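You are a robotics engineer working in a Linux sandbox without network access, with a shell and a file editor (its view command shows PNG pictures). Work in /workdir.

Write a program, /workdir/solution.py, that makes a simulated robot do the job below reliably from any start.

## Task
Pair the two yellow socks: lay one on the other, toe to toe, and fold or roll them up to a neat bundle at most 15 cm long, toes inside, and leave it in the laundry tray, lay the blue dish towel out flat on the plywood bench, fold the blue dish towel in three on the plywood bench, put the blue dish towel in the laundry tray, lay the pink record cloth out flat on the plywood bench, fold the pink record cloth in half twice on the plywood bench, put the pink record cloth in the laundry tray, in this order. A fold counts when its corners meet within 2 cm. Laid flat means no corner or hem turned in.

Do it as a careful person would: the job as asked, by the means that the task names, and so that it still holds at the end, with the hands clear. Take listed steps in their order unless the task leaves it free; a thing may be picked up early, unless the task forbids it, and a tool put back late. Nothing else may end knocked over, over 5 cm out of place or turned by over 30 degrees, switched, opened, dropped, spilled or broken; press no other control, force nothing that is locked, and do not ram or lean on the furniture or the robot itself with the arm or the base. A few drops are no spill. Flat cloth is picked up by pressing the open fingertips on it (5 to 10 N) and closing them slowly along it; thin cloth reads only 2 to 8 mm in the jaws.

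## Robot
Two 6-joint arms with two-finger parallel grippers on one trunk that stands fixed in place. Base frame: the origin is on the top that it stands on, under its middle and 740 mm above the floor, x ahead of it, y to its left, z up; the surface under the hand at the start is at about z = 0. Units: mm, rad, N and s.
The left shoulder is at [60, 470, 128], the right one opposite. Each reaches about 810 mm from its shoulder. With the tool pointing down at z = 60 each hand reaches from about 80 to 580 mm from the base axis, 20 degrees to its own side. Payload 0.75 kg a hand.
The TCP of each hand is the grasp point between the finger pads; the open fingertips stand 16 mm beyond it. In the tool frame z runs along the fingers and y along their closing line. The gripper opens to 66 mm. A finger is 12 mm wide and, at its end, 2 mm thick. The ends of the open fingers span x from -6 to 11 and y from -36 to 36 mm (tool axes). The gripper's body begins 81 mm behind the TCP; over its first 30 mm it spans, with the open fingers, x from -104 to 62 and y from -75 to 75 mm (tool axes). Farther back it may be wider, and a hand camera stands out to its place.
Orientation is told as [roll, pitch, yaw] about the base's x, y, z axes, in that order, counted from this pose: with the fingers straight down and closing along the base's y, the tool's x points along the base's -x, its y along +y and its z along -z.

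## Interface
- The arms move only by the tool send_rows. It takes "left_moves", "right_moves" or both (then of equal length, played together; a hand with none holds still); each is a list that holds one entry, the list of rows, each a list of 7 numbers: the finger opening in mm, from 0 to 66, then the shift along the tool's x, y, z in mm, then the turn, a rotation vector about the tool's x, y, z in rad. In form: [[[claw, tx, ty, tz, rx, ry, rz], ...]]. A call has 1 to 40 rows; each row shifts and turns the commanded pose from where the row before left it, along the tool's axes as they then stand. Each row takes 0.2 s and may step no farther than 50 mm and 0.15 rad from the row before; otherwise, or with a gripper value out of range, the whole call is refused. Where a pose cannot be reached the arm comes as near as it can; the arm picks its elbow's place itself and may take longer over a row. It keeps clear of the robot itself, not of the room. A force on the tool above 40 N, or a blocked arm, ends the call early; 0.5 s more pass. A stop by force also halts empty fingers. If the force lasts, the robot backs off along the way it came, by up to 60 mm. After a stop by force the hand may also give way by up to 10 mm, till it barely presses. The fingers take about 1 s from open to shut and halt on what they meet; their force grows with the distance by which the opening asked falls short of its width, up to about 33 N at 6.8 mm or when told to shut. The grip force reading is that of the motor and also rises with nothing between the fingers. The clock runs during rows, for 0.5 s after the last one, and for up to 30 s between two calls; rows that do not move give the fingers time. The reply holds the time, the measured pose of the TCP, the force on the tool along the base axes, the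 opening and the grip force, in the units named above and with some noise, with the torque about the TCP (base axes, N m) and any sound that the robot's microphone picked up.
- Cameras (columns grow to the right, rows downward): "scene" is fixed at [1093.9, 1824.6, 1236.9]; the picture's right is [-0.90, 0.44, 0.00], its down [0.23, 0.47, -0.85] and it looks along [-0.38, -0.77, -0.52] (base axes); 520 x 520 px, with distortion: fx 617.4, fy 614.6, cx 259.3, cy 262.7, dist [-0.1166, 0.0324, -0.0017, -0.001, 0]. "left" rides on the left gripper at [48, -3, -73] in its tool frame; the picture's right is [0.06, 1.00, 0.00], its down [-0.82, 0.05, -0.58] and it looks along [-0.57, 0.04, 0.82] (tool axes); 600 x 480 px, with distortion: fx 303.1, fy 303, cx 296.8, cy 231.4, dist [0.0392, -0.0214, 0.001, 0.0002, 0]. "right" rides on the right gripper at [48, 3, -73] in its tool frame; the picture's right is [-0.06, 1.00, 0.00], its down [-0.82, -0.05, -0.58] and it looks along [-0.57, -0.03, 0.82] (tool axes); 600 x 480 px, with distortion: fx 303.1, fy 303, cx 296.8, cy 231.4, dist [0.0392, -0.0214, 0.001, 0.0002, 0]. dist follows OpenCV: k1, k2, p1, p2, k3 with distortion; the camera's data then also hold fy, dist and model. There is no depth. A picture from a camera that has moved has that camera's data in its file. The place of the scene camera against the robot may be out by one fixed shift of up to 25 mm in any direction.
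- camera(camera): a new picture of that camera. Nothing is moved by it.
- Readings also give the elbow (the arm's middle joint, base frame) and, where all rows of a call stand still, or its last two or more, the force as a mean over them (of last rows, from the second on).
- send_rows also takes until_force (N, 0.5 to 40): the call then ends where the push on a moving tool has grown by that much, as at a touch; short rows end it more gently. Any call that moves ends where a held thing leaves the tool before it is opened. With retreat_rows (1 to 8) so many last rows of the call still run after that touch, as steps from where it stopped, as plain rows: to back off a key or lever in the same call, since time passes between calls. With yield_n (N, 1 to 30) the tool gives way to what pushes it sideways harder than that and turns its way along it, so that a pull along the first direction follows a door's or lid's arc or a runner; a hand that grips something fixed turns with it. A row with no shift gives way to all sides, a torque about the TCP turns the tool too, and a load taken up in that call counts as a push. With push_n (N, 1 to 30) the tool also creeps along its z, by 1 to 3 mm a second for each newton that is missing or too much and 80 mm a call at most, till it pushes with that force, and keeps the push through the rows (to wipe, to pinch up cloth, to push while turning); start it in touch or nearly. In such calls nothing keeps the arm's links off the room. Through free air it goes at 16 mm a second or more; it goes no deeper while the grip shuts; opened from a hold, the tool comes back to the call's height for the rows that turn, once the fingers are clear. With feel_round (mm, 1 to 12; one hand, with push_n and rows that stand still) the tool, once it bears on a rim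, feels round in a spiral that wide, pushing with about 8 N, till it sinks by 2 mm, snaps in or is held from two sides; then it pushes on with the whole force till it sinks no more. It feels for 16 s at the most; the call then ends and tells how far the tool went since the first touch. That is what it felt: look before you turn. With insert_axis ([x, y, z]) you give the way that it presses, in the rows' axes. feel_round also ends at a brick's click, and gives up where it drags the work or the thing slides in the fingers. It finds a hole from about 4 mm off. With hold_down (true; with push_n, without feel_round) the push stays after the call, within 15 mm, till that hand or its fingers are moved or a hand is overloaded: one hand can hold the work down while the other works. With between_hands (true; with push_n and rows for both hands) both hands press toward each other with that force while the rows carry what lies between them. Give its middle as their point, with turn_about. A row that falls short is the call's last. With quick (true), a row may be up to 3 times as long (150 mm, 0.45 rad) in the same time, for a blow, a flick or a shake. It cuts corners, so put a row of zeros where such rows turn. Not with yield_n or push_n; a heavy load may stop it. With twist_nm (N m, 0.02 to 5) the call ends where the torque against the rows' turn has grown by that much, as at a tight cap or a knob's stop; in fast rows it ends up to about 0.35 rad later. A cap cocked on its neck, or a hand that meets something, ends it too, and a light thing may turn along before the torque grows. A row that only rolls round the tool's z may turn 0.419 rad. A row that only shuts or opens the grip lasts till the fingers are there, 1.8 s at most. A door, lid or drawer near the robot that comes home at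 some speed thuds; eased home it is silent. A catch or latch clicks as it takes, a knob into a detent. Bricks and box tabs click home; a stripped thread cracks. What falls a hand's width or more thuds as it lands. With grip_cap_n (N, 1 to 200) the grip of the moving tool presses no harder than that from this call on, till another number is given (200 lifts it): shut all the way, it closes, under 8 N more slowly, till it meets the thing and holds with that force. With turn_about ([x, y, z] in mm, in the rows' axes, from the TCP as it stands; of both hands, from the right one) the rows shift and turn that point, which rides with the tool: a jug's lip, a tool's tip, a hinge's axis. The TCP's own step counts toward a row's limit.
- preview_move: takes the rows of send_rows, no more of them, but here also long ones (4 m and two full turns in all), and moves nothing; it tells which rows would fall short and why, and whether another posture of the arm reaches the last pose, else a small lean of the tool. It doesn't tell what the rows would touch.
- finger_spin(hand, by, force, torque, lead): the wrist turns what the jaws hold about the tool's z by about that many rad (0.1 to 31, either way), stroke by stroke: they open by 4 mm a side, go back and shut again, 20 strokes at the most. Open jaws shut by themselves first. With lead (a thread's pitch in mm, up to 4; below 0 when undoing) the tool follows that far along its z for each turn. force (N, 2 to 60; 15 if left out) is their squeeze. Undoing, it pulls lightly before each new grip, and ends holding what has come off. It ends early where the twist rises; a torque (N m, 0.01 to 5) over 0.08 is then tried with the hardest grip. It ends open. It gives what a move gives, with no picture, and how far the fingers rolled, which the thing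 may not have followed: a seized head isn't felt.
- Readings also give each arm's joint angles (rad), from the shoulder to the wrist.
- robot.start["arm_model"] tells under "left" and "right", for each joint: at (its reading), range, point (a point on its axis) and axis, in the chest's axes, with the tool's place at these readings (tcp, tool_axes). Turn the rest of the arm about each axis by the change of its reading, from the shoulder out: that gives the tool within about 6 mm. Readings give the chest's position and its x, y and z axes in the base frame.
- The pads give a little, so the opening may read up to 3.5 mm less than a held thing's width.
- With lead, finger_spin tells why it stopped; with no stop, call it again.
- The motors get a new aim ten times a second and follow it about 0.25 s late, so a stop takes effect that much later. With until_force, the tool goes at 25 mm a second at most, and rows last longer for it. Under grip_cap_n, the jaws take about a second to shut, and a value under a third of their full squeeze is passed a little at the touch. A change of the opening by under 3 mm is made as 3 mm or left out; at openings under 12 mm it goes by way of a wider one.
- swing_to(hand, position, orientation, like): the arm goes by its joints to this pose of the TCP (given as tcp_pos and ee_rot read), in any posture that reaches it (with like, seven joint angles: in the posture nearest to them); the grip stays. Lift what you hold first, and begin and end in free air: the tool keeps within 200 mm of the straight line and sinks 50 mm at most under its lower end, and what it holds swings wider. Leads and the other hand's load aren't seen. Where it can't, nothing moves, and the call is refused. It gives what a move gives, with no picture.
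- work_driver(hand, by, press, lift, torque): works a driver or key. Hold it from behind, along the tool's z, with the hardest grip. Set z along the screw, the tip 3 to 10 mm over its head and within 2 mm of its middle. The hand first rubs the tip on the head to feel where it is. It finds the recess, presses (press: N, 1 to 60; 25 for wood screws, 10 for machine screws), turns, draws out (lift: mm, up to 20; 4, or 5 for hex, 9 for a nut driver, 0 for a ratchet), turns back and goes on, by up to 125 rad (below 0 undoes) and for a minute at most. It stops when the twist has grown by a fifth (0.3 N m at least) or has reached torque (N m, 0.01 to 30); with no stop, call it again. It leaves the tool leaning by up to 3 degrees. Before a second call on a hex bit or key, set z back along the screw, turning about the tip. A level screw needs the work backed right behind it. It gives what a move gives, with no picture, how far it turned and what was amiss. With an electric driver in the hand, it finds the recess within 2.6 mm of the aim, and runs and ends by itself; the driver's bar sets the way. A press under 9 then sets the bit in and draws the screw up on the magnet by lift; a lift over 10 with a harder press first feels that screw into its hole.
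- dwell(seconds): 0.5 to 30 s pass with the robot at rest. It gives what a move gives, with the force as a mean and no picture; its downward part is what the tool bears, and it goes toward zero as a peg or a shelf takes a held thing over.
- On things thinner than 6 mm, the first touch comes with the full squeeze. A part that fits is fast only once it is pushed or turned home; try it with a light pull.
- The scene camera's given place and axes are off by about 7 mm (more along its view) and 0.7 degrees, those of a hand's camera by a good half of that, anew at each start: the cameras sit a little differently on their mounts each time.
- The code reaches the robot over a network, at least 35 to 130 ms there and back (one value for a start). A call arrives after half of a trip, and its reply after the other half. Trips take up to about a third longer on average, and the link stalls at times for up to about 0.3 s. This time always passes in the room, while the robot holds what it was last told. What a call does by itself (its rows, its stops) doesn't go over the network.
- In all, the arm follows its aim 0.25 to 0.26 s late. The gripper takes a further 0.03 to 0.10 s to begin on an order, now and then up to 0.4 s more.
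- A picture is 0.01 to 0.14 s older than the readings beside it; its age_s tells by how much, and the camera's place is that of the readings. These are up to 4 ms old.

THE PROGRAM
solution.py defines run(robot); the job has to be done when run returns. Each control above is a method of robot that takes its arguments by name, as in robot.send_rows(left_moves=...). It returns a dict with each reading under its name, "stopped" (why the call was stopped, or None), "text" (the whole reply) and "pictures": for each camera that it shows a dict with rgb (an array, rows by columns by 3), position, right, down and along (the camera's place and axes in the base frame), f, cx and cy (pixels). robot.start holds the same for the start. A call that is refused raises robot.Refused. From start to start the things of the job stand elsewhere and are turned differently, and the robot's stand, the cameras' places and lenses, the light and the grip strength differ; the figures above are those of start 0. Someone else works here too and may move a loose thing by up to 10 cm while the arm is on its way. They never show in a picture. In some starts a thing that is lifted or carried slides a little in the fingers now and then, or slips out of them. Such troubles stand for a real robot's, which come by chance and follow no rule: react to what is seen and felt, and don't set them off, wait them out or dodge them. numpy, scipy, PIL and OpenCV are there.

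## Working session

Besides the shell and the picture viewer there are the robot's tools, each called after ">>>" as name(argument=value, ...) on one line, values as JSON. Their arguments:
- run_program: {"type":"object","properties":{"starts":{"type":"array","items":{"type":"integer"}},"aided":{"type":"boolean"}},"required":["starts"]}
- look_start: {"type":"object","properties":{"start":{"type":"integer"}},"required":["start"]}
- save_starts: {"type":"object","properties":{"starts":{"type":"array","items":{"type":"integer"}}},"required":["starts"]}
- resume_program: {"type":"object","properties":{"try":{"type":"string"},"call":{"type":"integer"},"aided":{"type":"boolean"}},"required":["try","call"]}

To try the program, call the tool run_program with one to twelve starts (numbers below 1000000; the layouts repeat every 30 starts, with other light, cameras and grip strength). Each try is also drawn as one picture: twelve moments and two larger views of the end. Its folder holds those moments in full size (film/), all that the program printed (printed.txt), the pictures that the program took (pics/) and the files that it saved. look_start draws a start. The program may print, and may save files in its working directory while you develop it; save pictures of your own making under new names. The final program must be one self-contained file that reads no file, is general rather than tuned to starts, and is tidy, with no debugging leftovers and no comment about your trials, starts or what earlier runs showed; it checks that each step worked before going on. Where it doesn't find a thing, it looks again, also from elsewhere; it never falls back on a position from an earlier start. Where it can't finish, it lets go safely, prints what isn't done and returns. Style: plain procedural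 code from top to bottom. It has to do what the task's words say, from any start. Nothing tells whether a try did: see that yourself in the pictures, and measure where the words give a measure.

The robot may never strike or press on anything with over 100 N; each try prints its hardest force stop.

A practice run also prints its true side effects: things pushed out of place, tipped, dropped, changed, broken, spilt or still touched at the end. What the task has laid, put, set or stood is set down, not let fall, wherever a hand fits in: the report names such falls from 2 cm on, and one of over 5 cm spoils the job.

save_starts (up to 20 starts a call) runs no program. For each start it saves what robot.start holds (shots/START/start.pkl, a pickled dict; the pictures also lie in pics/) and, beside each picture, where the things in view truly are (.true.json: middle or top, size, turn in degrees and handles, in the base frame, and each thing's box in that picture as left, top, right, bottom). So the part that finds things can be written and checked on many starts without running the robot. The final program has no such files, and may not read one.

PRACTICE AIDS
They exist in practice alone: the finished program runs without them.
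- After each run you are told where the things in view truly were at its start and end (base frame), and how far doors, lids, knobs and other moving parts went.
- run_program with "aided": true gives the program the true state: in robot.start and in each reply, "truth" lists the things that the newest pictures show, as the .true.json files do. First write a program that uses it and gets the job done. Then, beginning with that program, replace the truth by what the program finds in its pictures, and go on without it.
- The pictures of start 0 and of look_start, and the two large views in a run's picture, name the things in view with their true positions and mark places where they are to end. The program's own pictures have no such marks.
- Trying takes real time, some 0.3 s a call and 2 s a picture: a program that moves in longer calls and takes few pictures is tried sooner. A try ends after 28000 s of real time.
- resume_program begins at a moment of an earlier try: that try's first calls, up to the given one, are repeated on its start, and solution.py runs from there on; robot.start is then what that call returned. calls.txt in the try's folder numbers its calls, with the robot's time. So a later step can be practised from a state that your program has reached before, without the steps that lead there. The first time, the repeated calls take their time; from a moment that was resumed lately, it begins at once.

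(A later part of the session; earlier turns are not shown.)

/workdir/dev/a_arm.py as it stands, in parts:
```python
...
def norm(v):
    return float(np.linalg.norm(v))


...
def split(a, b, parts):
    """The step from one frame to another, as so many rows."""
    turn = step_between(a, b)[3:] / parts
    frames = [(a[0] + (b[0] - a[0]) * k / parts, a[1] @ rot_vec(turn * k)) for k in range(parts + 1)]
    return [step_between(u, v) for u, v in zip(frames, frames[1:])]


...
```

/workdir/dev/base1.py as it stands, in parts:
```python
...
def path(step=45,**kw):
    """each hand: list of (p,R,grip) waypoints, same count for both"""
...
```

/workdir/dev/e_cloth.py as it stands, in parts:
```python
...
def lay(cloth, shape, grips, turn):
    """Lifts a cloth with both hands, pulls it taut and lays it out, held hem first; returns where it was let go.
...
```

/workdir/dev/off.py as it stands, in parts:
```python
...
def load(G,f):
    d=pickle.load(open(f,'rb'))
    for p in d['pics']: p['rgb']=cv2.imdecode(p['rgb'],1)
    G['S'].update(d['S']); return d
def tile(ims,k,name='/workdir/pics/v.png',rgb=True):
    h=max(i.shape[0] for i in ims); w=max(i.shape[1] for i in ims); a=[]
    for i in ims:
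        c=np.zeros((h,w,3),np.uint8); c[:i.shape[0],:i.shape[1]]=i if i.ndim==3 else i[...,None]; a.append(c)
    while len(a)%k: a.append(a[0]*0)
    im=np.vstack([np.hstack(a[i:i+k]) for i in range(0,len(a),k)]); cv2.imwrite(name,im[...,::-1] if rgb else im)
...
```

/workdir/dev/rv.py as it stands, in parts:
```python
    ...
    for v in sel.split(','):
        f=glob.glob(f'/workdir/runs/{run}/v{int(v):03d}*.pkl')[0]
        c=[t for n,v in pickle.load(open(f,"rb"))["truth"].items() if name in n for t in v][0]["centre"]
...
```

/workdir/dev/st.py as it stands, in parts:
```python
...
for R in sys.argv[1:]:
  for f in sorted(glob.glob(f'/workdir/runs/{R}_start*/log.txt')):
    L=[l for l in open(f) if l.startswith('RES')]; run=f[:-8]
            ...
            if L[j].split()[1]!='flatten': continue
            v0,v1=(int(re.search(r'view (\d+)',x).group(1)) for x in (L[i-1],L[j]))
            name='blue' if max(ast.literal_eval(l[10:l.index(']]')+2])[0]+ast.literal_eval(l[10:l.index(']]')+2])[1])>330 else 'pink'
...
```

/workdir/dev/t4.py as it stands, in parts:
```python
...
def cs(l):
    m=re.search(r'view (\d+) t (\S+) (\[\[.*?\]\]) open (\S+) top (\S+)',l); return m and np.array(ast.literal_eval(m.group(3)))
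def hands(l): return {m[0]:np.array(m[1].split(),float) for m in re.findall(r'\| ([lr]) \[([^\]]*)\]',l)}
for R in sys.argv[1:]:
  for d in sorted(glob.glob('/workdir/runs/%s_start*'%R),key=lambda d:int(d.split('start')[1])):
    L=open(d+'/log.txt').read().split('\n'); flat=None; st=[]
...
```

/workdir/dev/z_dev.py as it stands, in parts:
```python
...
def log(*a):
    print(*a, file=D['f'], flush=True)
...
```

```bash
cd /workdir/dev; python3 tl.py 043 | cut -c1-170
```

```text
== start1021
  flat t=68.0..188.2 .22 .54 .77 1.00 1.02
    skew 15 | v30 t188 diag 14 sides [270, 273, 401, 411] z [1, 1, 3, 13] top 13
    pulled 10 -2
    skew 8 | v34 t202 diag 11 sides [272, 275, 409, 417] z [1, 1, 3, 14] top 14
    fold | v36 t212 diag 17 sides [271, 275, 324, 350] z [1, 1, 2, 14] top 36
    size [146.67 284.37] fill 0.98 | v39 t228 [[160,160,1],[179,-115,1],[291,-115,17],[266,152,17]] top 19
    gap 16 [-1. 1.] | v40 t231 [[160,160,1],[179,-115,1],[291,-115,17],[266,152,17]] top 19
    gap 3 [-1. -1.] | v41 t233 [[160,160,1],[179,-115,1],[291,-115,17],[266,152,17]] top 19
    gap 24 [1. 1.] | v42 t235 [[160,160,1],[179,-115,1],[291,-115,17],[266,152,17]] top 19
  flat t=235.2..512.2 .37 .24 .33 .65 .60 .40 .78 .92 .92 .94
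    crashed SystemError: time cap

== start1022
  flat t=79.4..168.6 .27 .43 .75 1.02
    skew 12 | v19 t168 diag 9 sides [253, 255, 263, 266] z [8, 1, 1, 9] top 9
    pulled 9 -2
    skew 3 | v22 t182 diag 2 sides [255, 262, 265, 266] z [8, 1, 1, 9] top 9
    fold | v23 t191 [[241,147,5],[454,139,1],[440,-122,1],[256,-120,8]] top 27
    size [140.79 271.62] fill 0.96 | v25 t207 pairs [12,7] [-30,-13] z [9, 1, 13, 9] top 17
    gap 33 [-1. 1.] | v26 t209 pairs [12,7] [-30,-13] z [9, 1, 13, 9] top 17
  flat t=209.5..301.7 .55 .45 .88 1.01 1.01
    skew 13 | v39 t301 diag 15 sides [252, 254, 260, 261] z [8, 9, 1, 11] top 11
    pulled 9 -3
    skew 5 | v42 t316 diag 5 sides [255, 260, 262, 264] z [8, 10, 1, 11] top 11
    fold | v43 t325 [[255,143,5],[447,137,9],[441,-122,1],[263,-122,4]] top 38
    size [156.66 2678] fill 0.96 | v45 t340 pairs [-50,4] [65,-8] z [7, 1, 9, 10] top 23
  flat t=340.7..475.2 .60 .49 .79 .86 .86 1.01
    skew 4 | v62 t475 diag 3 sides [250, 256, 259, 261] z [9, 5, 3, 11] top 13
    fold | v63 t484 [[244,149,7],[444,137,5],[441,-121,1],[249,-116,11]] top 38
    size [1423 279.93] fill 0.93 | v65 t498 pairs [16,21] [-41,-19] z [9, 1, 11, 10] top 16
    gap 48 [-1. 1.] | v66 t500 pairs [16,21] [-41,-19] z [9, 1, 11, 10] top 16
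  flat t=500.7..527.0 .55 .60
    crashed SystemError: time cap

== start1023
  flat t=73.0..350.8 .22 .47 .72 1.02 .93 .93 .96 1.01 1.03 1.02
    skew -14 | v52 t350 diag 28 sides [255, 270, 391, 403] z [8, 11, 9, 1] top 11
    pulled 10 -1
    skew -3 | v56 t365 diag 17 sides [258, 272, 398, 409] z [9, 11, 9, 1] top 11
    fold | v58 t382 diag 22 sides [257, 274, 330, 344] z [5, 11, 8, 1] top 36
    size [137.86 282.96] fill 0.99 | v61 t398 [[321,143,10],[333,-130,15],[197,-139,3],[205,123,1]] top 15
    gap 5 [-1. 1.] | v62 t400 [[321,143,10],[333,-130,15],[197,-139,3],[205,123,1]] top 15
    gap 2 [-1. -1.] | v63 t402 [[321,143,10],[333,-130,15],[197,-139,3],[205,123,1]] top 15
    gap 5 [1. 1.] | v64 t404 [[321,143,10],[333,-130,15],[197,-139,3],[205,123,1]] top 15
    gap 8 [ 1. -1.] | v65 t406 [[321,143,10],[333,-130,15],[197,-139,3],[205,123,1]] top 15
    scooped | v69 t441 [[289,140,54],[295,-132,55],[178,-137,4],[193,121,1]] top 58
    landed | v69 t448 [[555,147,28],[551,-123,37],[416,-135,10],[411,140,5]] top 39
    landed stroked | v69 t454 [[552,144,26],[560,-125,19],[410,-134,10],[407,137,5]] top 30
    size [153.89 278.28] fill 0.97 | v74 t478 [[482,565,26],[498,296,21],[349,281,10],[336,552,5]] top 30
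    gap 22 [-1. 1.] | v75 t480 [[482,565,26],[498,296,21],[349,281,10],[336,552,5]] top 30
    gap 21 [-1. -1.] | v76 t482 [[482,565,26],[498,296,21],[349,281,10],[336,552,5]] top 30
    gap 13 [1. 1.] | v77 t485 [[482,565,26],[498,296,21],[349,281,10],[336,552,5]] top 30
    gap 23 [ 1. -1.] | v78 t488 [[482,565,26],[498,296,21],[349,281,10],[336,552,5]] top 30
  flat t=488.6..515.2 .38 .30
    crashed SystemError: time cap

== start1024
  flat t=83.6..355.5 .30 .41 .57 .53 .52 .91 .93 .90 .98 .97 .97
    skew 27 | v34 t355 diag 40 sides [246, 250, 253, 255] z [1, 19, 13, 14] top 19
    pulled 16 -1
    skew 13 | v36 t367 diag 24 sides [250, 257, 257, 260] z [1, 20, 9, 14] top 20
    pulled 9 -2
    skew end | v39 t380 diag 19 sides [251, 255, 256, 260] z [1, 20, 8, 14] top 20
    fold | v40 t389 [[227,156,1],[412,157,20],[454,-89,12],[266,-102,13]] top 44
    size [140.87 267.91] fill 0.93 | v42 t404 pairs [9,-8] [41,-5] z [4, 1, 1, 16] top 16
    gap 28 [-1. 1.] | v43 t406 pairs [9,-8] [41,-5] z [4, 1, 1, 16] top 16
  flat t=406.7..513.5 .52 .70 .69 .73 .51
    crashed SystemError: time cap

== start1025
  flat t=66.5..164.7 .22 .48 .88 1.02
    skew -5 | v27 t164 diag 7 sides [271, 271, 402, 407] z [1, 1, 1, 1] top 8
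    fold | v29 t175 diag 21 sides [272, 272, 334, 360] z [1, 1, 1, 1] top 37
    size [146.5 2817] fill 0.93 | v31 t188 [[158,-169,1],[164,109,1],[285,118,20],[309,-152,16]] top 24
    gap 10 [-1. 1.] | v32 t190 [[158,-169,1],[164,109,1],[285,118,20],[309,-152,16]] top 24
    gap 18 [-1. -1.] | v33 t192 [[158,-169,1],[164,109,1],[285,118,20],[309,-152,16]] top 24
    gap 6 [1. 1.] | v34 t194 [[158,-169,1],[164,109,1],[285,118,20],[309,-152,16]] top 24
    gap 16 [ 1. -1.] | v35 t196 [[158,-169,1],[164,109,1],[285,118,20],[309,-152,16]] top 24
    scooped | v39 t243 [[154,-163,1],[155,109,1],[250,114,59],[283,-158,41]] top 59
    landed | v39 t249 [[322,-82,1],[398,133,5],[541,109,8],[523,-150,5]] top 50
    landed stroked | v39 t256 [[322,-83,1],[395,132,5],[537,110,5],[518,-153,5]] top 51
  flat t=278.9..457.7 .42 .40 .56 .89 1.02 1.01 1.02
    skew 3 | v67 t457 diag 11 sides [265, 272, 390, 406] z [1, 16, 1, 12] top 16
    fold | v69 t469 diag 10 sides [267, 273, 322, 348] z [1, 15, 1, 11] top 40
    size [139.81 282.45] fill 0.98 | v72 t484 [[318,-126,3],[321,145,19],[195,155,1],[181,-121,4]] top 19
    gap 3 [-1. 1.] | v73 t486 [[318,-126,3],[321,145,19],[195,155,1],[181,-121,4]] top 19
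    gap 3 [-1. -1.] | v74 t488 [[318,-126,3],[321,145,19],[195,155,1],[181,-121,4]] top 19
    gap 33 [1. 1.] | v75 t491 [[318,-126,3],[321,145,19],[195,155,1],[181,-121,4]] top 19
  flat t=491.0..515.6 .35 .29
    crashed SystemError: time cap

== start1027
  flat t=80.1..203.6 .29 .34 .39 .80 1.02
    skew 10 | v19 t203 diag 12 sides [250, 257, 258, 261] z [1, 11, 11, 1] top 12
    pulled 8 -2
    skew 7 | v22 t216 diag 9 sides [254, 259, 261, 264] z [1, 11, 9, 1] top 12
    fold | v23 t225 [[444,-127,1],[245,-107,11],[265,159,5],[458,133,1]] top 44
    size [130. 277.28] fill 0.98 | v25 t240 pairs [0,11] [-20,-20] z [8, 12, 10, 1] top 14
    gap 29 [-1. 1.] | v26 t242 pairs [0,11] [-20,-20] z [8, 12, 10, 1] top 14
  flat t=242.6..324.8 .53 .58 .86 1.05
    skew -3 | v38 t324 diag 2 sides [256, 260, 261, 266] z [1, 11, 9, 1] top 13
    fold | v39 t334 [[452,-119,1],[249,-108,11],[262,156,6],[455,148,1]] top 41
    size [1366 274.32] fill 0.95 | v41 t350 pairs [4,14] [-30,-11] z [3, 15, 8, 2] top 15
    gap 34 [-1. 1.] | v42 t352 pairs [4,14] [-30,-11] z [3, 15, 8, 2] top 15
  flat t=352.4..524.7 .53 .69 .96 .93 .94 .91 .92
    crashed SystemError: time cap

== start1029
  flat t=79.1..200.1 .25 .36 .44 .72 1.00
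    skew -1 | v17 t200 diag 10 sides [252, 258, 258, 261] z [10, 2, 1, 1] top 12
    fold | v18 t209 diag 17 sides [200, 209, 262, 263] z [5, 2, 1, 1] top 41
    size [141.86 260.78] fill 0.91 | v20 t224 pairs [4,-3] [35,6] z [8, 1, 11, 1] top 24
    gap 34 [-1. 1.] | v21 t226 pairs [4,-3] [35,6] z [8, 1, 11, 1] top 24
  flat t=226.8..354.6 .50 .54 .49 .68 1.00 1.00
    skew 7 | v37 t354 diag 1 sides [255, 259, 259, 261] z [1, 5, 10, 5] top 10
    fold | v38 t362 diag 6 sides [214, 215, 259, 265] z [1, 5, 10, 6] top 41
    size [134.21 271.53] fill 0.95 | v40 t378 pairs [3,-13] [12,13] z [1, 7, 1, 11] top 17
    gap 14 [1. 1.] | v41 t379 pairs [3,-13] [12,13] z [1, 7, 1, 11] top 17
    gap 23 [ 1. -1.] | v42 t382 pairs [3,-13] [12,13] z [1, 7, 1, 11] top 17
  flat t=382.2..439.3 .51 .83 .99
    skew 17 | v50 t439 diag 13 sides [253, 255, 259, 264] z [1, 6, 10, 8] top 12
    pulled 11 0
    skew 7 | v53 t452 diag 4 sides [257, 261, 261, 265] z [1, 6, 11, 8] top 13
    fold | v54 t462 [[453,-104,1],[241,-94,5],[248,165,18],[443,160,8]] top 39
    size [130.98 267.99] fill 0.94 | v56 t477 pairs [-10,-11] [-1,19] z [1, 4, 11, 1] top 21
    gap 18 [-1. 1.] | v57 t479 pairs [-10,-11] [-1,19] z [1, 4, 11, 1] top 21
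    gap 16 [-1. -1.] | v58 t481 pairs [-10,-11] [-1,19] z [1, 4, 11, 1] top 21
    overhang -400 [03 1. ] | v59 t483 pairs [-10,-11] [-1,19] z [1, 4, 11, 1] top 21
    overhang 17 [03 1. ] | v61 t496 pairs [-1,15] [-12,-10] z [-8, 7, 11, 1] top 14
    overhang 21 [01 1. ] | v63 t504 pairs [1,-2] [-11,-10] z [-28, 8, 11, 1] top 15
    fold | v63 t504 pairs [1,-2] [-11,-10] z [-28, 8, 11, 1] top 15
    gripped [-1.05  2.38 -1.16 -0.02 -0.    0.02] 2.4/4.5
    over [ 0. -2.] depth 21 | v63 t517 pairs [-11,-11] [-9,40] z [96, 81, 12, 1] top 102
    size [134.24 136.54] fill 0.96 | v66 t525 SPREAD 20 [[5,7,19],[-3,-2,13],[5,5,8],[-6,-10,1]] top 23
    gap 18 [-1. 1.] | v67 t527 SPREAD 20 [[5,7,19],[-3,-2,13],[5,5,8],[-6,-10,1]] top 23
    crashed SystemError: time cap

== start1032
  flat t=79.1..179.5 .24 .52 .80 1.04 1.04
    skew 13 | v19 t179 diag 14 sides [249, 258, 259, 260] z [10, 14, 1, 1] top 14
    pulled 9 -3
    skew 7 | v22 t192 diag 9 sides [254, 259, 261, 265] z [10, 13, 1, 1] top 13
    fold | v23 t214 [[234,134,3],[321,-112,12],[477,-96,1],[443,160,1]] top 39
    size [185.6 274.25] fill 0.75 | v25 t229 [[311,78,16],[387,-170,11],[254,-118,1],[321,100,14]] top 25
  flat t=229.5..315.1 .57 .59 .90 1.05
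    skew 0 | v37 t315 diag 5 sides [255, 256, 259, 259] z [5, 14, 3, 1] top 14
    fold | v38 t323 [[249,146,7],[257,-112,14],[448,-122,4],[456,140,1]] top 37
    size [131.53 270.61] fill 0.97 | v40 t338 pairs [-1,5] [-30,-4] z [12, 16, 1, 8] top 21
    gap 13 [-1. 1.] | v41 t340 pairs [-1,5] [-30,-4] z [12, 16, 1, 8] top 21
    gap 38 [-1. -1.] | v42 t342 pairs [-1,5] [-30,-4] z [12, 16, 1, 8] top 21
  flat t=342.5..518.6 .51 .40 .35 .37 .43 .73 1.03 1.03
    crashed SystemError: time cap

== start1033
  flat t=65.3..253.5 .22 .50 .57 .68 .53 .89 1.01
    skew -12 | v32 t253 diag 13 sides [262, 273, 400, 405] z [7, 1, 3, 16] top 16
    pulled 9 -2
    skew -7 | v35 t266 diag 6 sides [265, 274, 410, 411] z [7, 1, 4, 10] top 10
    fold | v37 t277 diag 6 sides [269, 274, 337, 366] z [7, 1, 4, 10] top 35
    size [176.59 301.12] fill 0.83 | v39 t291 [[86,-135,11],[154,128,1],[284,122,3],[265,-147,10]] top 22
  flat t=291.7..512.3 .40 .40 .41 .51 1.01 .98 .93 1.01 1.03
    skew 5 | v71 t512 diag 4 sides [269, 274, 411, 413] z [3, 4, 5, 8] top 10
    fold | v73 t523 diag 1 sides [272, 275, 332, 351] z [1, 4, 5, 7] top 35
    size [147.35 289.49] fill 0.93 | v75 t537 [[260,184,15],[273,-87,4],[136,-99,2],[148,177,1]] top 19
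    gap 23 [-1. 1.] | v76 t539 [[260,184,15],[273,-87,4],[136,-99,2],[148,177,1]] top 19
    crashed SystemError: time cap

== start1037
  flat t=67.1..216.8 .23 .36 .41 .59 .90 1.01
    skew -6 | v29 t216 diag 14 sides [266, 270, 402, 410] z [2, 1, 1, 1] top 8
    fold | v31 t228 diag 21 sides [271, 271, 334, 349] z [2, 1, 1, 1] top 39
    size [145.87 282.37] fill 0.95 | v34 t244 [[297,118,1],[295,-150,1],[169,-162,1],[160,109,1]] top 29
    gap 3 [-1. 1.] | v35 t246 [[297,118,1],[295,-150,1],[169,-162,1],[160,109,1]] top 29
    gap 27 [-1. -1.] | v36 t248 [[297,118,1],[295,-150,1],[169,-162,1],[160,109,1]] top 29
  flat t=248.5..515.4 .36 .36 .36 .37 .34 .35 .36 .34 .48 .86
    crashed SystemError: time cap

== start1040
  flat t=90.5..346.5 .28 .37 .41 .58 .88 .89 .94 .93 1.00 1.01
    skew 11 | v33 t346 diag 16 sides [255, 255, 260, 261] z [11, 1, 1, 1] top 12
    pulled 8 -1
    skew 1 | v35 t358 diag 7 sides [258, 259, 262, 265] z [11, 1, 1, 1] top 12
    fold | v36 t368 [[411,-100,11],[437,162,1],[228,177,1],[234,-87,1]] top 37
    size [138.74 273.52] fill 0.95 | v38 t384 pairs [23,14] [31,11] z [1, 4, 1, 3] top 18
    gap 35 [-1. 1.] | v39 t386 pairs [23,14] [31,11] z [1, 4, 1, 3] top 18
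  flat t=386.3..521.8 .54 .57 .85 .87 .99 1.00
    crashed SystemError: time cap

== start1045
  flat t=68.5..281.6 .22 .46 .72 .98 .94 1.01 1.02 1.02 1.01
    skew 19 | v45 t281 diag 15 sides [263, 269, 398, 402] z [5, 1, 9, 19] top 19
    pulled 12 -1
    skew 12 | v49 t297 diag 9 sides [263, 274, 405, 411] z [4, 1, 8, 19] top 19
    pulled 9 -3
    skew end | v53 t311 diag 3 sides [267, 274, 404, 411] z [5, 1, 8, 19] top 19
    fold | v55 t323 diag 13 sides [266, 274, 319, 343] z [6, 1, 8, 19] top 37
    size [135.44 289.54] fill 0.96 | v57 t337 [[142,114,1],[194,-153,1],[309,-132,20],[242,121,23]] top 23
    gap 19 [-1. 1.] | v58 t339 [[142,114,1],[194,-153,1],[309,-132,20],[242,121,23]] top 23
    gap 4 [-1. -1.] | v59 t341 [[142,114,1],[194,-153,1],[309,-132,20],[242,121,23]] top 23
    gap 21 [1. 1.] | v60 t343 [[142,114,1],[194,-153,1],[309,-132,20],[242,121,23]] top 23
    gap 18 [ 1. -1.] | v61 t345 [[142,114,1],[194,-153,1],[309,-132,20],[242,121,23]] top 23
    scooped | v65 t380 [[122,111,1],[181,-156,1],[281,-139,57],[216,127,38]] top 57
    landed | v65 t387 [[392,137,5],[394,-139,5],[528,-139,20],[498,126,27]] top 28
    landed stroked | v65 t394 [[386,135,5],[388,-136,6],[523,-141,16],[495,128,26]] top 28
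    size [139.47 292.95] fill 0.96 | v70 t417 [[290,607,5],[269,336,6],[403,319,16],[398,590,26]] top 28
  flat t=417.6..526.1 .36 .28 .58 1.01 1.01
    crashed SystemError: time cap
```

```bash
cd /workdir/dev; cat > f5.py <<'E'
"""f5.py RUN: ridge pinches of the pink cloth: aim, asymmetry when held, outcome"""
import re,glob,sys,numpy as np,ast
def cs(l):
    m=re.search(r'view (\d+) t (\S+) (\[\[.*?\]\]) open (\S+) top (\S+)',l); return m and np.array(ast.literal_eval(m.group(3)))
def hands(l): return {m[0]:np.array(m[1].split(),float) for m in re.findall(r'\| ([lr]) \[([^\]]*)\]',l)}
for R in sys.argv[1:]:
  for d in sorted(glob.glob('/workdir/runs/%s_start*'%R),key=lambda d:int(d.split('start')[1])):
    L=open(d+'/log.txt').read().split('\n'); flat=None
    for i,l in enumerate(L):
        w=l.split()
        if not l.startswith('RES'): continue
        if w[1] in('skew','flatten'): flat=cs(l); n=0; pr={}; up={}; op={}; held=None; lay=None
        if w[1]=='pinch' and w[2]=='44.0' and flat is not None:
            n+=1
            for h,p in hands(L[i-2]).items(): pr.setdefault(h,p)
            up.update(hands(L[i-1]))
            for h,o in re.findall(r"'([lr])\w+': '[^']*-> (\S+?)/",l): op[h]=op.get(h,'')+o+' '
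        if w[1]=='fold' and flat is not None and 'here {' in l: held=cs(l); bx=np.array(ast.literal_eval(l.split('fold ')[1].split(' here')[0])); v=re.search(r'view (\d+)',l).group(1)
        if w[1]=='laid': lay=cs(l)
        if w[1]=='size' and flat is not None and held is not None:
            c0=flat; c=cs(l); flat=None
            if max(np.linalg.norm(a-b) for a in c0 for b in c0)>420 or len(pr)<2 or len(up)<2: continue
            m=c0.mean(0); o=[]; way=np.sign(bx[2,0]-bx[0,0])
            for h in 'lr':
                a,b=[[j for j in range(4) if ((c0[j,0]-m[0])*way>0)==lead and (c0[j,1]>m[1])==(h=='l')][0] for lead in (0,1)]
                ax=(c0[b]-c0[a])[:2]; ax=ax/np.linalg.norm(ax)
                o.append('%s aim%+3.0f z%2d,%2d op %-8s held %3.0f %3.0f d%+3.0f -> top long %+3.0f dy%+3.0f'%(h,(pr[h][:2]-(c0[a]+c0[b])[:2]/2)@ax,c0[a,2],c0[b,2],op[h],(up[h][:2]-held[a,:2])@ax,(held[b,:2]-up[h][:2])@ax,(2*up[h][:2]-held[a,:2]-held[b,:2])@ax,(c[b,0]-c[a,0])*way,c[a,1]-c[b,1]))
            print(d.split('/')[-1].replace('_start',':'),v,'A' if way>0 else 'T',' | '.join(o))
E
python3 f5.py 041 042 043
```

```text
041:213 20 A l aim -4 z 9, 6 op 2.1      held 102 104 d -2 -> top long  -2 dy+15 | r aim +1 z10, 2 op 1.8      held 106  87 d+19 -> top long +15 dy+13
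041:216 26 A l aim -7 z10, 1 op 2.1      held  99  87 d+12 -> top long  +5 dy-13 | r aim -6 z 8, 9 op 1.8      held  97 107 d-10 -> top long  -3 dy-13
041:216 55 A l aim -8 z 1, 1 op 1.8      held 103 103 d +1 -> top long  +5 dy -4 | r aim -4 z 1, 1 op 2.1      held 103 108 d -5 -> top long  +3 dy -3
041:218 18 A l aim +5 z 5, 2 op 1.9      held 107  80 d+28 -> top long +30 dy +8 | r aim +1 z 6, 1 op 2.2      held 105  73 d+31 -> top long +26 dy+12
041:218 52 A l aim +9 z 1, 6 op 1.9      held 110  60 d+50 -> top long +24 dy-18 | r aim +6 z 1, 5 op 1.9      held 107  95 d+12 -> top long  +3 dy -9
041:220 22 A l aim -3 z12, 1 op 1.8      held 105  98 d +8 -> top long  -1 dy -5 | r aim +3 z 4, 1 op 1.8      held 109 102 d +7 -> top long  +0 dy -8
041:221 35 T l aim +2 z11, 8 op 2.2      held  94  49 d+45 -> top long -22 dy -8 | r aim+12 z 2, 1 op 2.0      held 100  51 d+48 -> top long -20 dy -9
041:221 73 T l aim +0 z14, 4 op 1.9      held  94  64 d+30 -> top long -21 dy +1 | r aim+12 z 1, 1 op 2.2      held  95  44 d+50 -> top long -17 dy -6
041:224 44 T l aim +3 z11, 1 op 1.8      held  94  69 d+24 -> top long  -1 dy-11 | r aim -5 z 5,10 op 2.1      held  89  95 d -5 -> top long  +2 dy-29
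041:224 67 T l aim -2 z13, 1 op 0.0 2.1  held  79  64 d+14 -> top long -28 dy +0 | r aim +4 z 1,10 op 2.1      held 106  96 d+10 -> top long +16 dy-14
041:226 16 A l aim +1 z13, 3 op 2.1      held 106  94 d+12 -> top long  +4 dy -8 | r aim -4 z 8, 1 op 2.1      held 102 109 d -7 -> top long  -2 dy -6
041:229 29 T l aim +2 z13, 1 op 0.0 2.4  held 114  93 d+21 -> top long  -4 dy-16 | r aim +3 z 1,16 op 2.0      held  91 104 d-13 -> top long -14 dy -8
041:229 53 T l aim +5 z 7, 1 op 2.0      held 114 101 d+13 -> top long  -1 dy +3 | r aim +5 z 1, 1 op 2.0      held 114  99 d+15 -> top long  -0 dy +3
042:242 23 A l aim-10 z 4, 1 op 2.0      held  85 117 d-32 -> top long -34 dy-10 | r aim -1 z 1, 1 op 1.7      held  95 121 d-26 -> top long -36 dy-12
042:242 62 A l aim -5 z14, 1 op 0.0 0.0 1.5  held  36 140 d-104 -> top long -105 dy+18 | r aim -3 z 8, 6 op 2.0      held 106  96 d+10 -> top long  +4 dy+28
042:244 18 A l aim-13 z14, 1 op 1.9      held  90 107 d-17 -> top long -87 dy-42 | r aim -4 z11, 1 op 1.9      held 101  95 d +6 -> top long  -1 dy+21
042:244 55 T l aim -1 z 1,20 op 0.0 1.9  held  91 103 d-12 -> top long -21 dy+27 | r aim-11 z13, 2 op 1.9      held  95  84 d+11 -> top long -20 dy +9
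042:247 35 A l aim -6 z 1, 1 op 2.0      held  95 103 d -8 -> top long -12 dy+13 | r aim -8 z10, 5 op 2.0      held 107 105 d +2 -> top long  -1 dy +5
042:249 17 T l aim -6 z 2, 1 op 2.2      held 108 111 d -3 -> top long  -0 dy -3 | r aim -7 z14, 1 op 0.0 2.2  held  88  95 d -7 -> top long -25 dy+10
042:249 29 A l aim -0 z 1, 6 op 2.2      held 113  96 d+18 -> top long  +0 dy +8 | r aim +1 z 1, 8 op 2.2      held 111  97 d+14 -> top long  +3 dy+10
042:252 20 T l aim-13 z 9, 1 op 1.7      held 101 110 d-10 -> top long  +8 dy-14 | r aim-11 z 1, 1 op 2.2      held 105 110 d -5 -> top long  +3 dy -9
042:261 26 T l aim -9 z 1, 5 op 1.9      held 107 107 d +1 -> top long  -1 dy +3 | r aim -6 z11, 9 op 1.7      held 110 101 d +8 -> top long  -4 dy +5
043:1022 23 A l aim -9 z 8, 1 op 2.0      held  94 119 d-26 -> top long -30 dy+13 | r aim -3 z 9, 1 op 2.3      held  90  94 d -5 -> top long -12 dy +7
043:1022 43 A l aim -8 z 8,10 op 1.6      held  85 107 d-22 -> top long -50 dy -4 | r aim -4 z11, 1 op 1.6      held  87  91 d -5 -> top long -65 dy -8
043:1022 63 A l aim-10 z 9, 5 op 1.6      held 101  99 d +3 -> top long -41 dy+19 | r aim -2 z11, 3 op 2.0      held 102  90 d+11 -> top long -16 dy+21
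043:1024 40 A l aim +1 z 1,20 op 2.0      held  96  88 d +8 -> top long  +9 dy +8 | r aim-16 z14, 8 op 1.8      held  81 107 d-26 -> top long -41 dy -5
043:1027 23 A l aim -7 z 9, 1 op 2.3      held  86 108 d-22 -> top long -20 dy+20 | r aim -5 z11, 1 op 2.1      held 104  96 d +8 -> top long  +0 dy+11
043:1027 39 A l aim -8 z 9, 1 op 2.0      held  89 104 d-15 -> top long -30 dy+11 | r aim -6 z11, 1 op 1.6      held 104  99 d +4 -> top long  -4 dy+14
043:1029 18 A l aim -8 z 1, 1 op 1.8      held  91 109 d-18 -> top long -35 dy +6 | r aim -9 z10, 2 op 1.8      held  92 117 d-25 -> top long  +4 dy +3
043:1029 38 T l aim -5 z 5,10 op 1.9      held 106 108 d -1 -> top long  +3 dy-13 | r aim -6 z 1, 5 op 2.0      held  98 117 d-18 -> top long -12 dy-13
043:1029 54 A l aim -5 z11, 8 op 2.2      held  95 100 d -5 -> top long -10 dy+11 | r aim -5 z 6, 1 op 1.8      held 110 102 d +8 -> top long  +1 dy+19
043:1032 23 A l aim +4 z10, 1 op 1.8      held 115  94 d+21 -> top long +10 dy-22 | r aim +0 z13, 1 op 0.0 0.0 1.9  held  32 124 d-92 -> top long -133 dy-52
043:1032 38 A l aim +5 z 5, 1 op 1.9      held 111  96 d+15 -> top long  -1 dy -5 | r aim -2 z14, 3 op 1.8      held  91 100 d -9 -> top long -30 dy +4
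043:1040 36 A l aim -9 z 1, 1 op 1.7      held  90 119 d-29 -> top long -31 dy+11 | r aim-13 z 1,11 op 2.0      held  86  91 d -5 -> top long -23 dy+14
```

```bash
cd /workdir/dev; grep -h "RES pinch 56" ../runs/04[23]_start*/log.txt | sed 's/lean=[^}]*roll/r/g' | cut -c1-200; ls ../runs/043_start10{23,25,45}/p*.png; python3 - <<'E'
import cv2,numpy as np,glob
rows=[]
for s in ('043_start1023','043_start1025','043_start1045'):
    fs=sorted(glob.glob(f'/workdir/runs/{s}/p*.png'))[:4]
    rows.append(np.hstack([cv2.resize(cv2.imread(f),None,fx=1.3,fy=1.3) for f in fs]))
cv2.imwrite('/workdir/pics/v.png',np.vstack(rows))
E
```

```text
RES pinch 56 7 3.5 {'left': 'err=[ 0. -0.] z=2 F=11.8 -> 3.1/33.4 r=0.020'}
RES pinch 56 7 3.5 {'left': 'err=[1. 2.] z=7 F=13.0 -> 2.8/32.9 r=0.000'}
RES pinch 56 7 3.5 {'left': 'err=[0. 2.] z=3 F=9.2 -> 4.0/3.1 r=0.000'}
RES pinch 56 7 3.5 {'left': 'err=[1. 2.] z=5 F=13.2 -> 3.3/16.4 r=0.000'}
RES pinch 56 7 3.5 {'left': 'err=[2. 1.] z=4 F=12.0 -> 3.5/8.0 r=0.000'}
../runs/043_start1023/p001.png
../runs/043_start1023/p002.png
../runs/043_start1023/p003.png
../runs/043_start1023/p004.png
../runs/043_start1025/p001.png
../runs/043_start1025/p002.png
../runs/043_start1025/p003.png
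../runs/043_start1025/p004.png
../runs/043_start1045/p001.png
../runs/043_start1045/p002.png
../runs/043_start1045/p003.png
../runs/043_start1045/p004.png
```

View /workdir/pics/v.png

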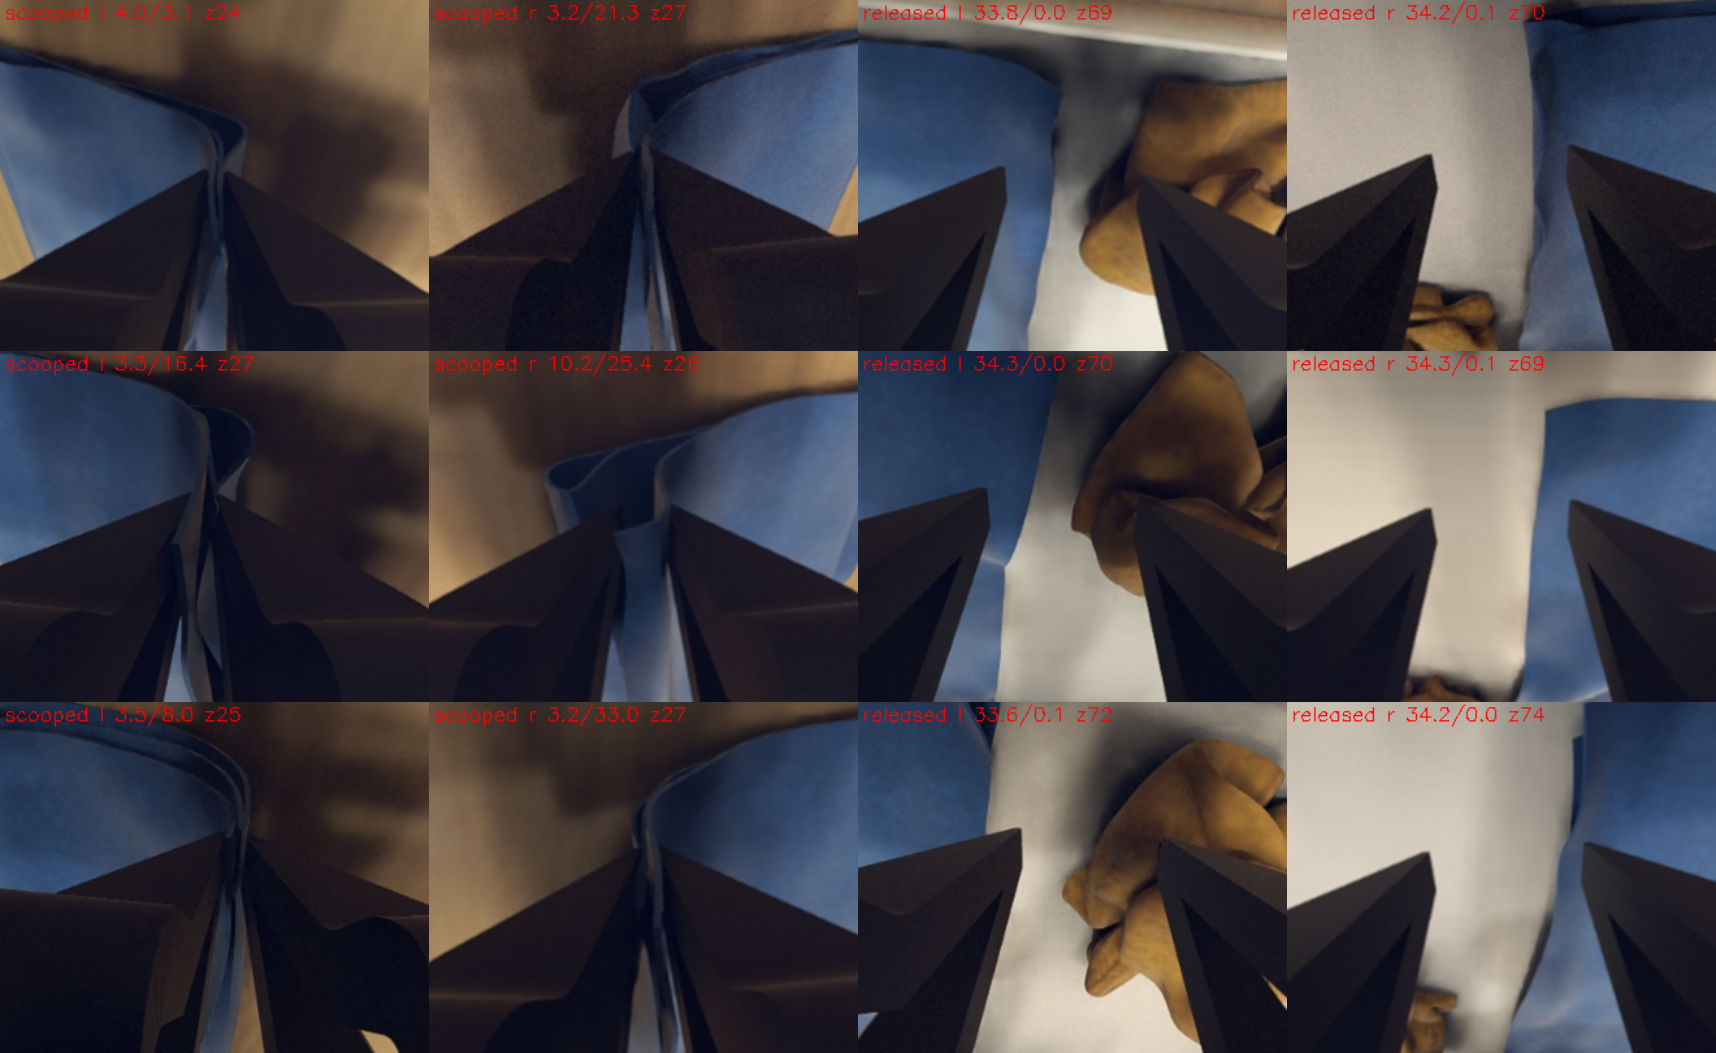

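```bash
cd /workdir/dev; cat > cv.py <<'E'
"""cv.py RUN_startS:views ... : raw close pictures"""
import sys,glob,pickle; sys.path.insert(0,'/workdir/dev')
from off import *
ims=[]
for a in sys.argv[1:]:
    run,sel=a.split(':')
    for v in sel.split(','):
        f=glob.glob(f'/workdir/runs/{run}/v{int(v):03d}*.pkl')[0]; p=pickle.load(open(f,'rb'))['pics'][0]
        im=p['rgb'] if p['rgb'].ndim==3 else cv2.imdecode(p['rgb'],1)
        im=np.ascontiguousarray(im[::-1,::-1,::-1][110:450,70:540]); im=np.clip(im.astype(float)*(150/np.median(im.max(-1))),0,255).astype(np.uint8)
        cv2.putText(im,run[-6:]+' '+v,(3,14),0,0.5,(0,0,255),1); ims.append(im)
tile(ims,4)
E
python3 cv.py 043_start1023:62,63,64,65,75,76,77,78 043_start1021:40,42 043_start1025:75 043_start1037:36 043_start1033:76 043_start1045:58,60,61
```

```text
(no output)
```

View /workdir/pics/v.png

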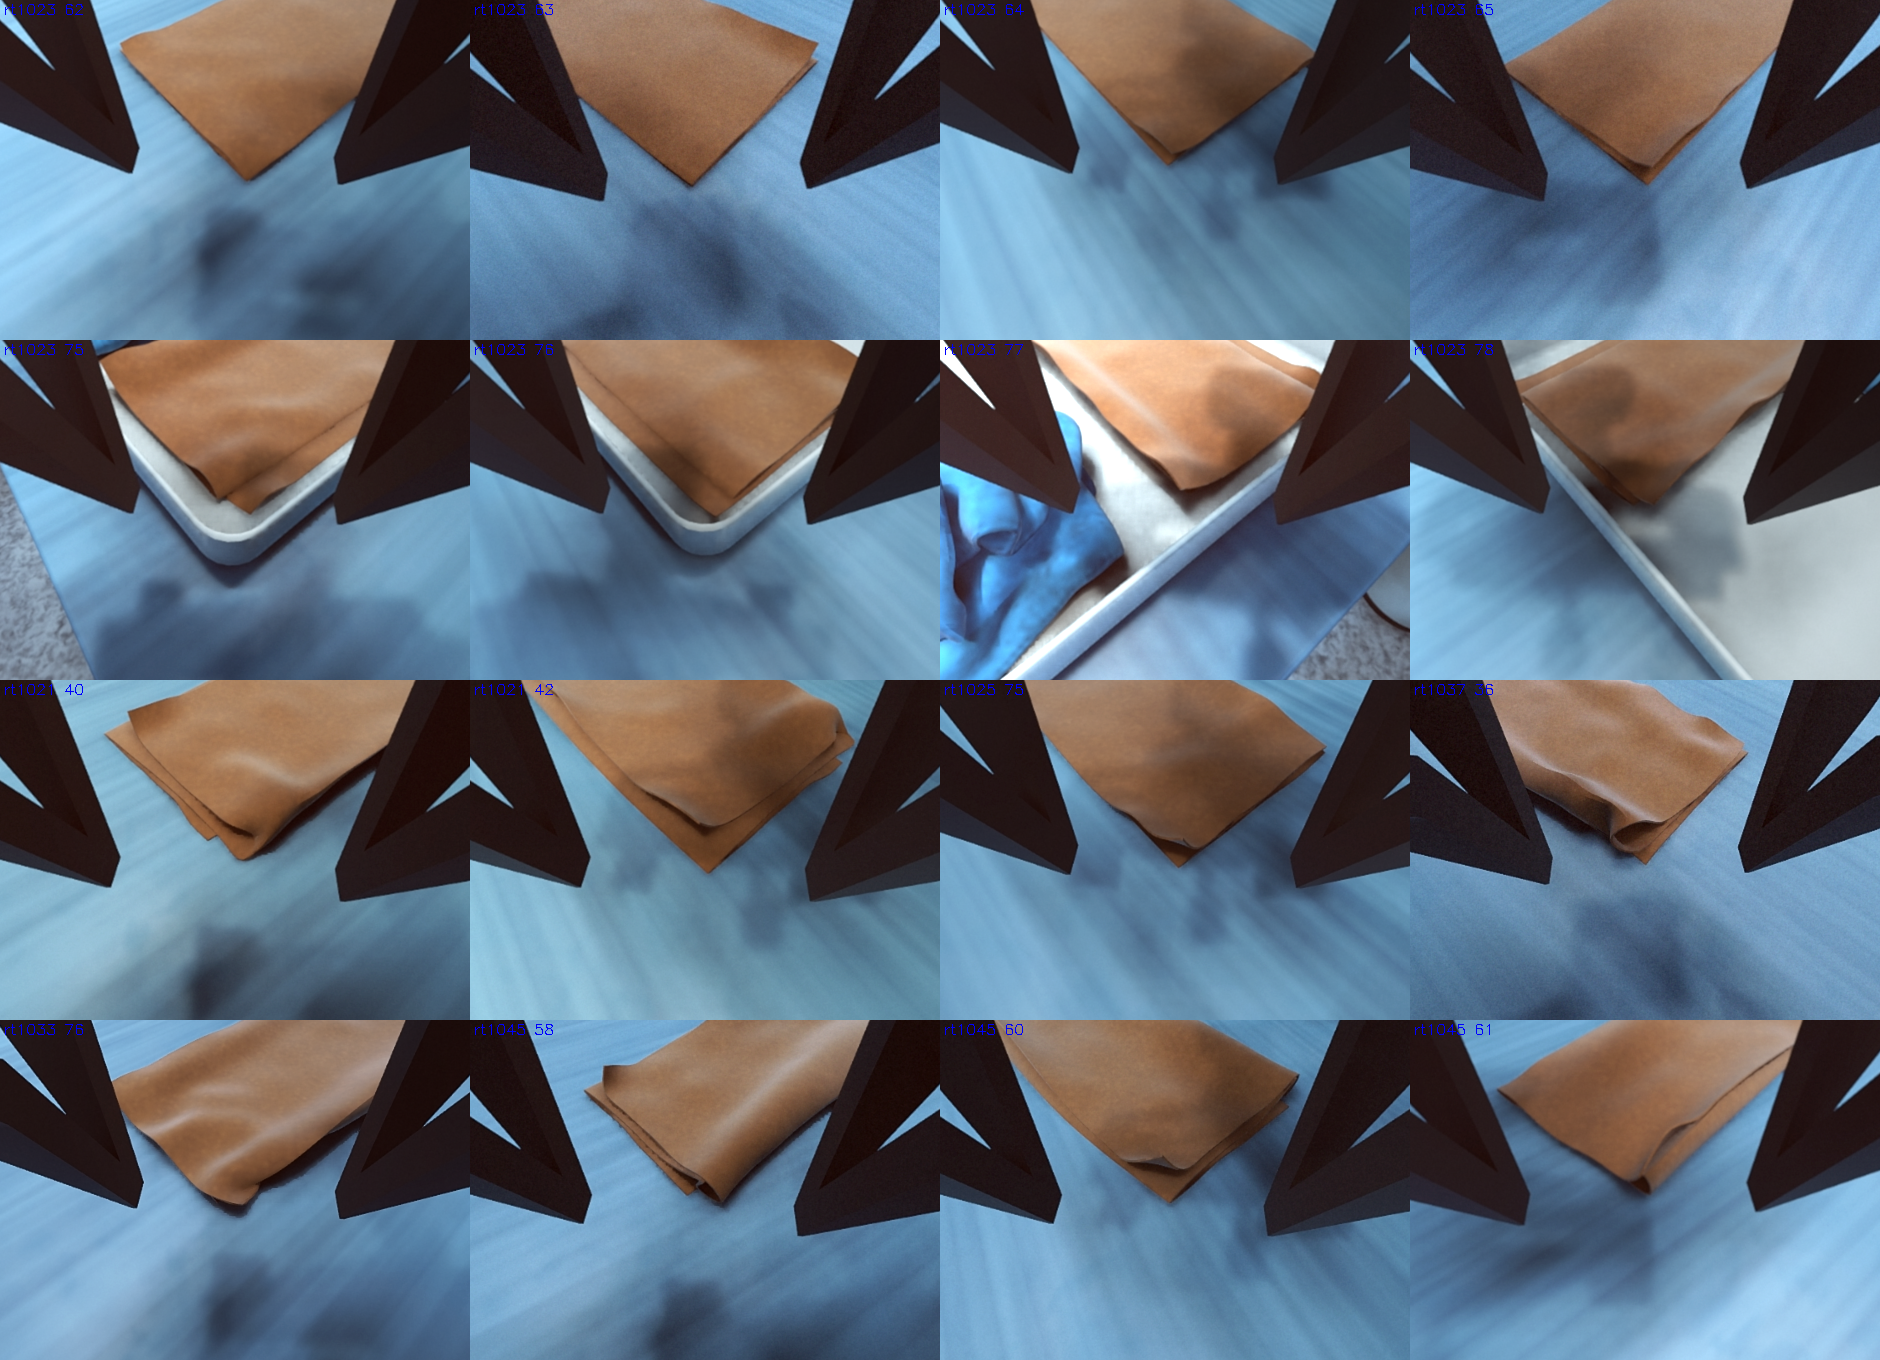

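```bash
cd /workdir/dev; cat > lq.py <<'E'
"""lq.py RUN...: two-handed lays from a fairly open state: direction, outcome, corner heights (near l,r far l,r) and side lengths"""
import re,glob,sys,numpy as np,ast
def cs(l):
    m=re.search(r'view (\d+) t (\S+) (\[\[.*?\]\]) open (\S+) top (\S+)',l); return m and np.array(ast.literal_eval(m.group(3)))
rows=[]
for R in sys.argv[2:]:
  for d in sorted(glob.glob('/workdir/runs/%s_start*'%R)):
    prev=None; lay=None; name=None
    for l in open(d+'/log.txt'):
        w=l.split()
        if not l.startswith('RES'): continue
        if w[1]=='lay': lay=(w[2],int(w[3]))
        if w[1]=='flatten':
            c=cs(l)
            if lay and prev and prev>=float(sys.argv[1]):
                m=c.mean(0); k=sorted(range(4),key=lambda j:(c[j,0]>m[0],-c[j,1])); s=[np.linalg.norm((c[a]-c[b])[:2]) for a,b in((k[0],k[1]),(k[2],k[3]),(k[0],k[2]),(k[1],k[3]))]
                rows.append(('b' if max(s)>300 else 'p',lay[0],'%s %.2f->%s gap%d z%s w%.0f,%.0f l%.0f,%.0f'%(d.split('/')[-1].replace('_start',':'),prev,w[4],lay[1],c[k,2].tolist(),*s)))
            prev=float(w[4]); lay=None
for r in sorted(rows): print(*r)
E
python3 lq.py 0.75 042 043; python3 fv.py 043 1037:blue:248:520
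```

```text
b away 042:241 0.97->1.01 gap234 z[1, 6, 1, 1] w270,263 l407,402
b away 042:243 0.97->1.01 gap243 z[1, 7, 7, 17] w263,266 l395,398
b away 042:245 0.89->0.99 gap240 z[3, 1, 21, 26] w272,241 l396,378
b away 042:245 0.99->1.00 gap241 z[1, 1, 6, 6] w253,271 l386,381
b away 042:245 1.01->0.99 gap241 z[1, 1, 20, 8] w271,265 l365,398
b away 042:245 1.01->1.02 gap239 z[1, 7, 15, 4] w271,266 l405,405
b away 042:252 0.79->0.49 gap300 z[6, 1, 1, 11] w42,374 l248,217
b away 042:253 0.81->0.98 gap373 z[1, 1, 9, 5] w416,401 l263,266
b away 042:253 0.98->1.01 gap241 z[1, 8, 15, 6] w275,268 l401,405
b away 042:257 0.82->0.85 gap245 z[3, 1, 4, 5] w277,250 l324,283
b away 042:257 0.85->1.00 gap251 z[3, 4, 6, 12] w262,260 l394,394
b away 042:257 0.89->1.03 gap253 z[2, 2, 17, 1] w269,267 l398,400
b away 042:265 1.03->1.00 gap241 z[2, 7, 17, 6] w271,264 l397,403
b away 043:1021 0.78->0.92 gap239 z[1, 1, 8, 13] w274,271 l354,359
b away 043:1021 0.92->0.94 gap240 z[1, 1, 2, 5] w275,259 l353,353
b away 043:1021 1.00->1.02 gap242 z[1, 1, 13, 3] w273,270 l401,411
b away 043:1023 0.93->0.96 gap217 z[1, 1, 16, 1] w273,253 l394,380
b away 043:1023 1.01->1.03 gap245 z[1, 9, 8, 11] w254,270 l391,403
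b away 043:1023 1.02->0.93 gap239 z[1, 7, 3, 3] w238,264 l351,406
b away 043:1025 0.88->1.02 gap240 z[1, 1, 1, 1] w272,271 l403,408
b away 043:1025 0.89->1.02 gap371 z[1, 1, 1, 1] w410,407 l239,265
b away 043:1025 1.02->1.01 gap239 z[1, 15, 16, 5] w270,260 l383,407
b away 043:1033 0.89->1.01 gap240 z[1, 7, 3, 16] w273,262 l400,406
b away 043:1033 0.93->1.01 gap244 z[7, 4, 2, 3] w274,269 l409,397
b away 043:1033 0.98->0.93 gap241 z[2, 4, 8, 10] w271,272 l307,381
b away 043:1037 0.90->1.01 gap240 z[1, 1, 2, 1] w270,266 l403,410
b away 043:1045 0.94->1.01 gap242 z[1, 1, 4, 1] w253,267 l394,375
b away 043:1045 0.98->0.94 gap237 z[3, 9, 2, 18] w273,247 l327,386
b away 043:1045 1.02->1.02 gap242 z[5, 1, 17, 9] w270,261 l391,403
b toward 042:241 0.87->0.97 gap367 z[2, 1, 13, 15] w404,401 l220,265
b toward 042:245 0.81->1.01 gap376 z[11, 14, 1, 1] w404,398 l251,268
b toward 042:265 0.86->1.02 gap239 z[11, 13, 18, 5] w272,267 l403,406
b toward 043:1021 0.77->1.00 gap378 z[6, 10, 1, 1] w399,413 l268,272
b toward 043:1033 1.01->0.98 gap371 z[10, 1, 15, 5] w405,406 l265,247
p away 042:244 0.97->0.98 gap227 z[12, 3, 1, 10] w240,263 l230,255
p away 042:252 0.84->1.03 gap228 z[1, 1, 9, 1] w262,260 l253,256
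p away 042:261 0.81->1.00 gap223 z[4, 9, 1, 11] w259,261 l255,255
p toward 042:242 0.90->1.01 gap221 z[5, 1, 1, 1] w266,263 l261,258
p toward 042:247 0.84->1.02 gap216 z[4, 10, 1, 5] w255,262 l255,262
p toward 042:247 0.86->0.94 gap231 z[1, 1, 3, 1] w240,264 l188,262
p toward 043:1022 0.75->1.02 gap232 z[8, 9, 1, 1] w266,263 l255,253
p toward 043:1022 0.79->0.86 gap219 z[1, 7, 1, 1] w253,260 l169,217
p toward 043:1022 0.86->1.01 gap232 z[9, 11, 5, 3] w261,259 l256,250
p toward 043:1022 0.88->1.01 gap233 z[8, 11, 11, 1] w260,256 l250,251
p toward 043:1024 0.93->0.90 gap218 z[1, 1, 4, 1] w223,246 l244,229
p toward 043:1024 0.98->0.97 gap228 z[1, 14, 15, 13] w256,241 l239,246
p toward 043:1027 0.80->1.02 gap228 z[11, 11, 1, 1] w261,258 l257,250
p toward 043:1027 0.86->1.05 gap233 z[9, 11, 1, 1] w261,266 l260,256
p toward 043:1027 0.91->0.92 gap228 z[14, 17, 1, 1] w247,258 l239,201
p toward 043:1027 0.93->0.94 gap227 z[12, 20, 1, 1] w247,266 l211,211
p toward 043:1029 0.83->0.99 gap224 z[10, 6, 8, 1] w255,264 l253,259
p toward 043:1032 0.80->1.04 gap229 z[10, 13, 1, 1] w260,259 l258,250
p toward 043:1032 0.90->1.05 gap237 z[5, 14, 1, 3] w255,259 l256,259
p toward 043:1040 0.87->0.99 gap225 z[1, 1, 9, 13] w235,258 l237,220
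p toward 043:1040 0.89->0.94 gap231 z[4, 1, 18, 9] w259,251 l257,192
p toward 043:1040 0.93->1.00 gap226 z[1, 1, 1, 10] w254,266 l251,259
```

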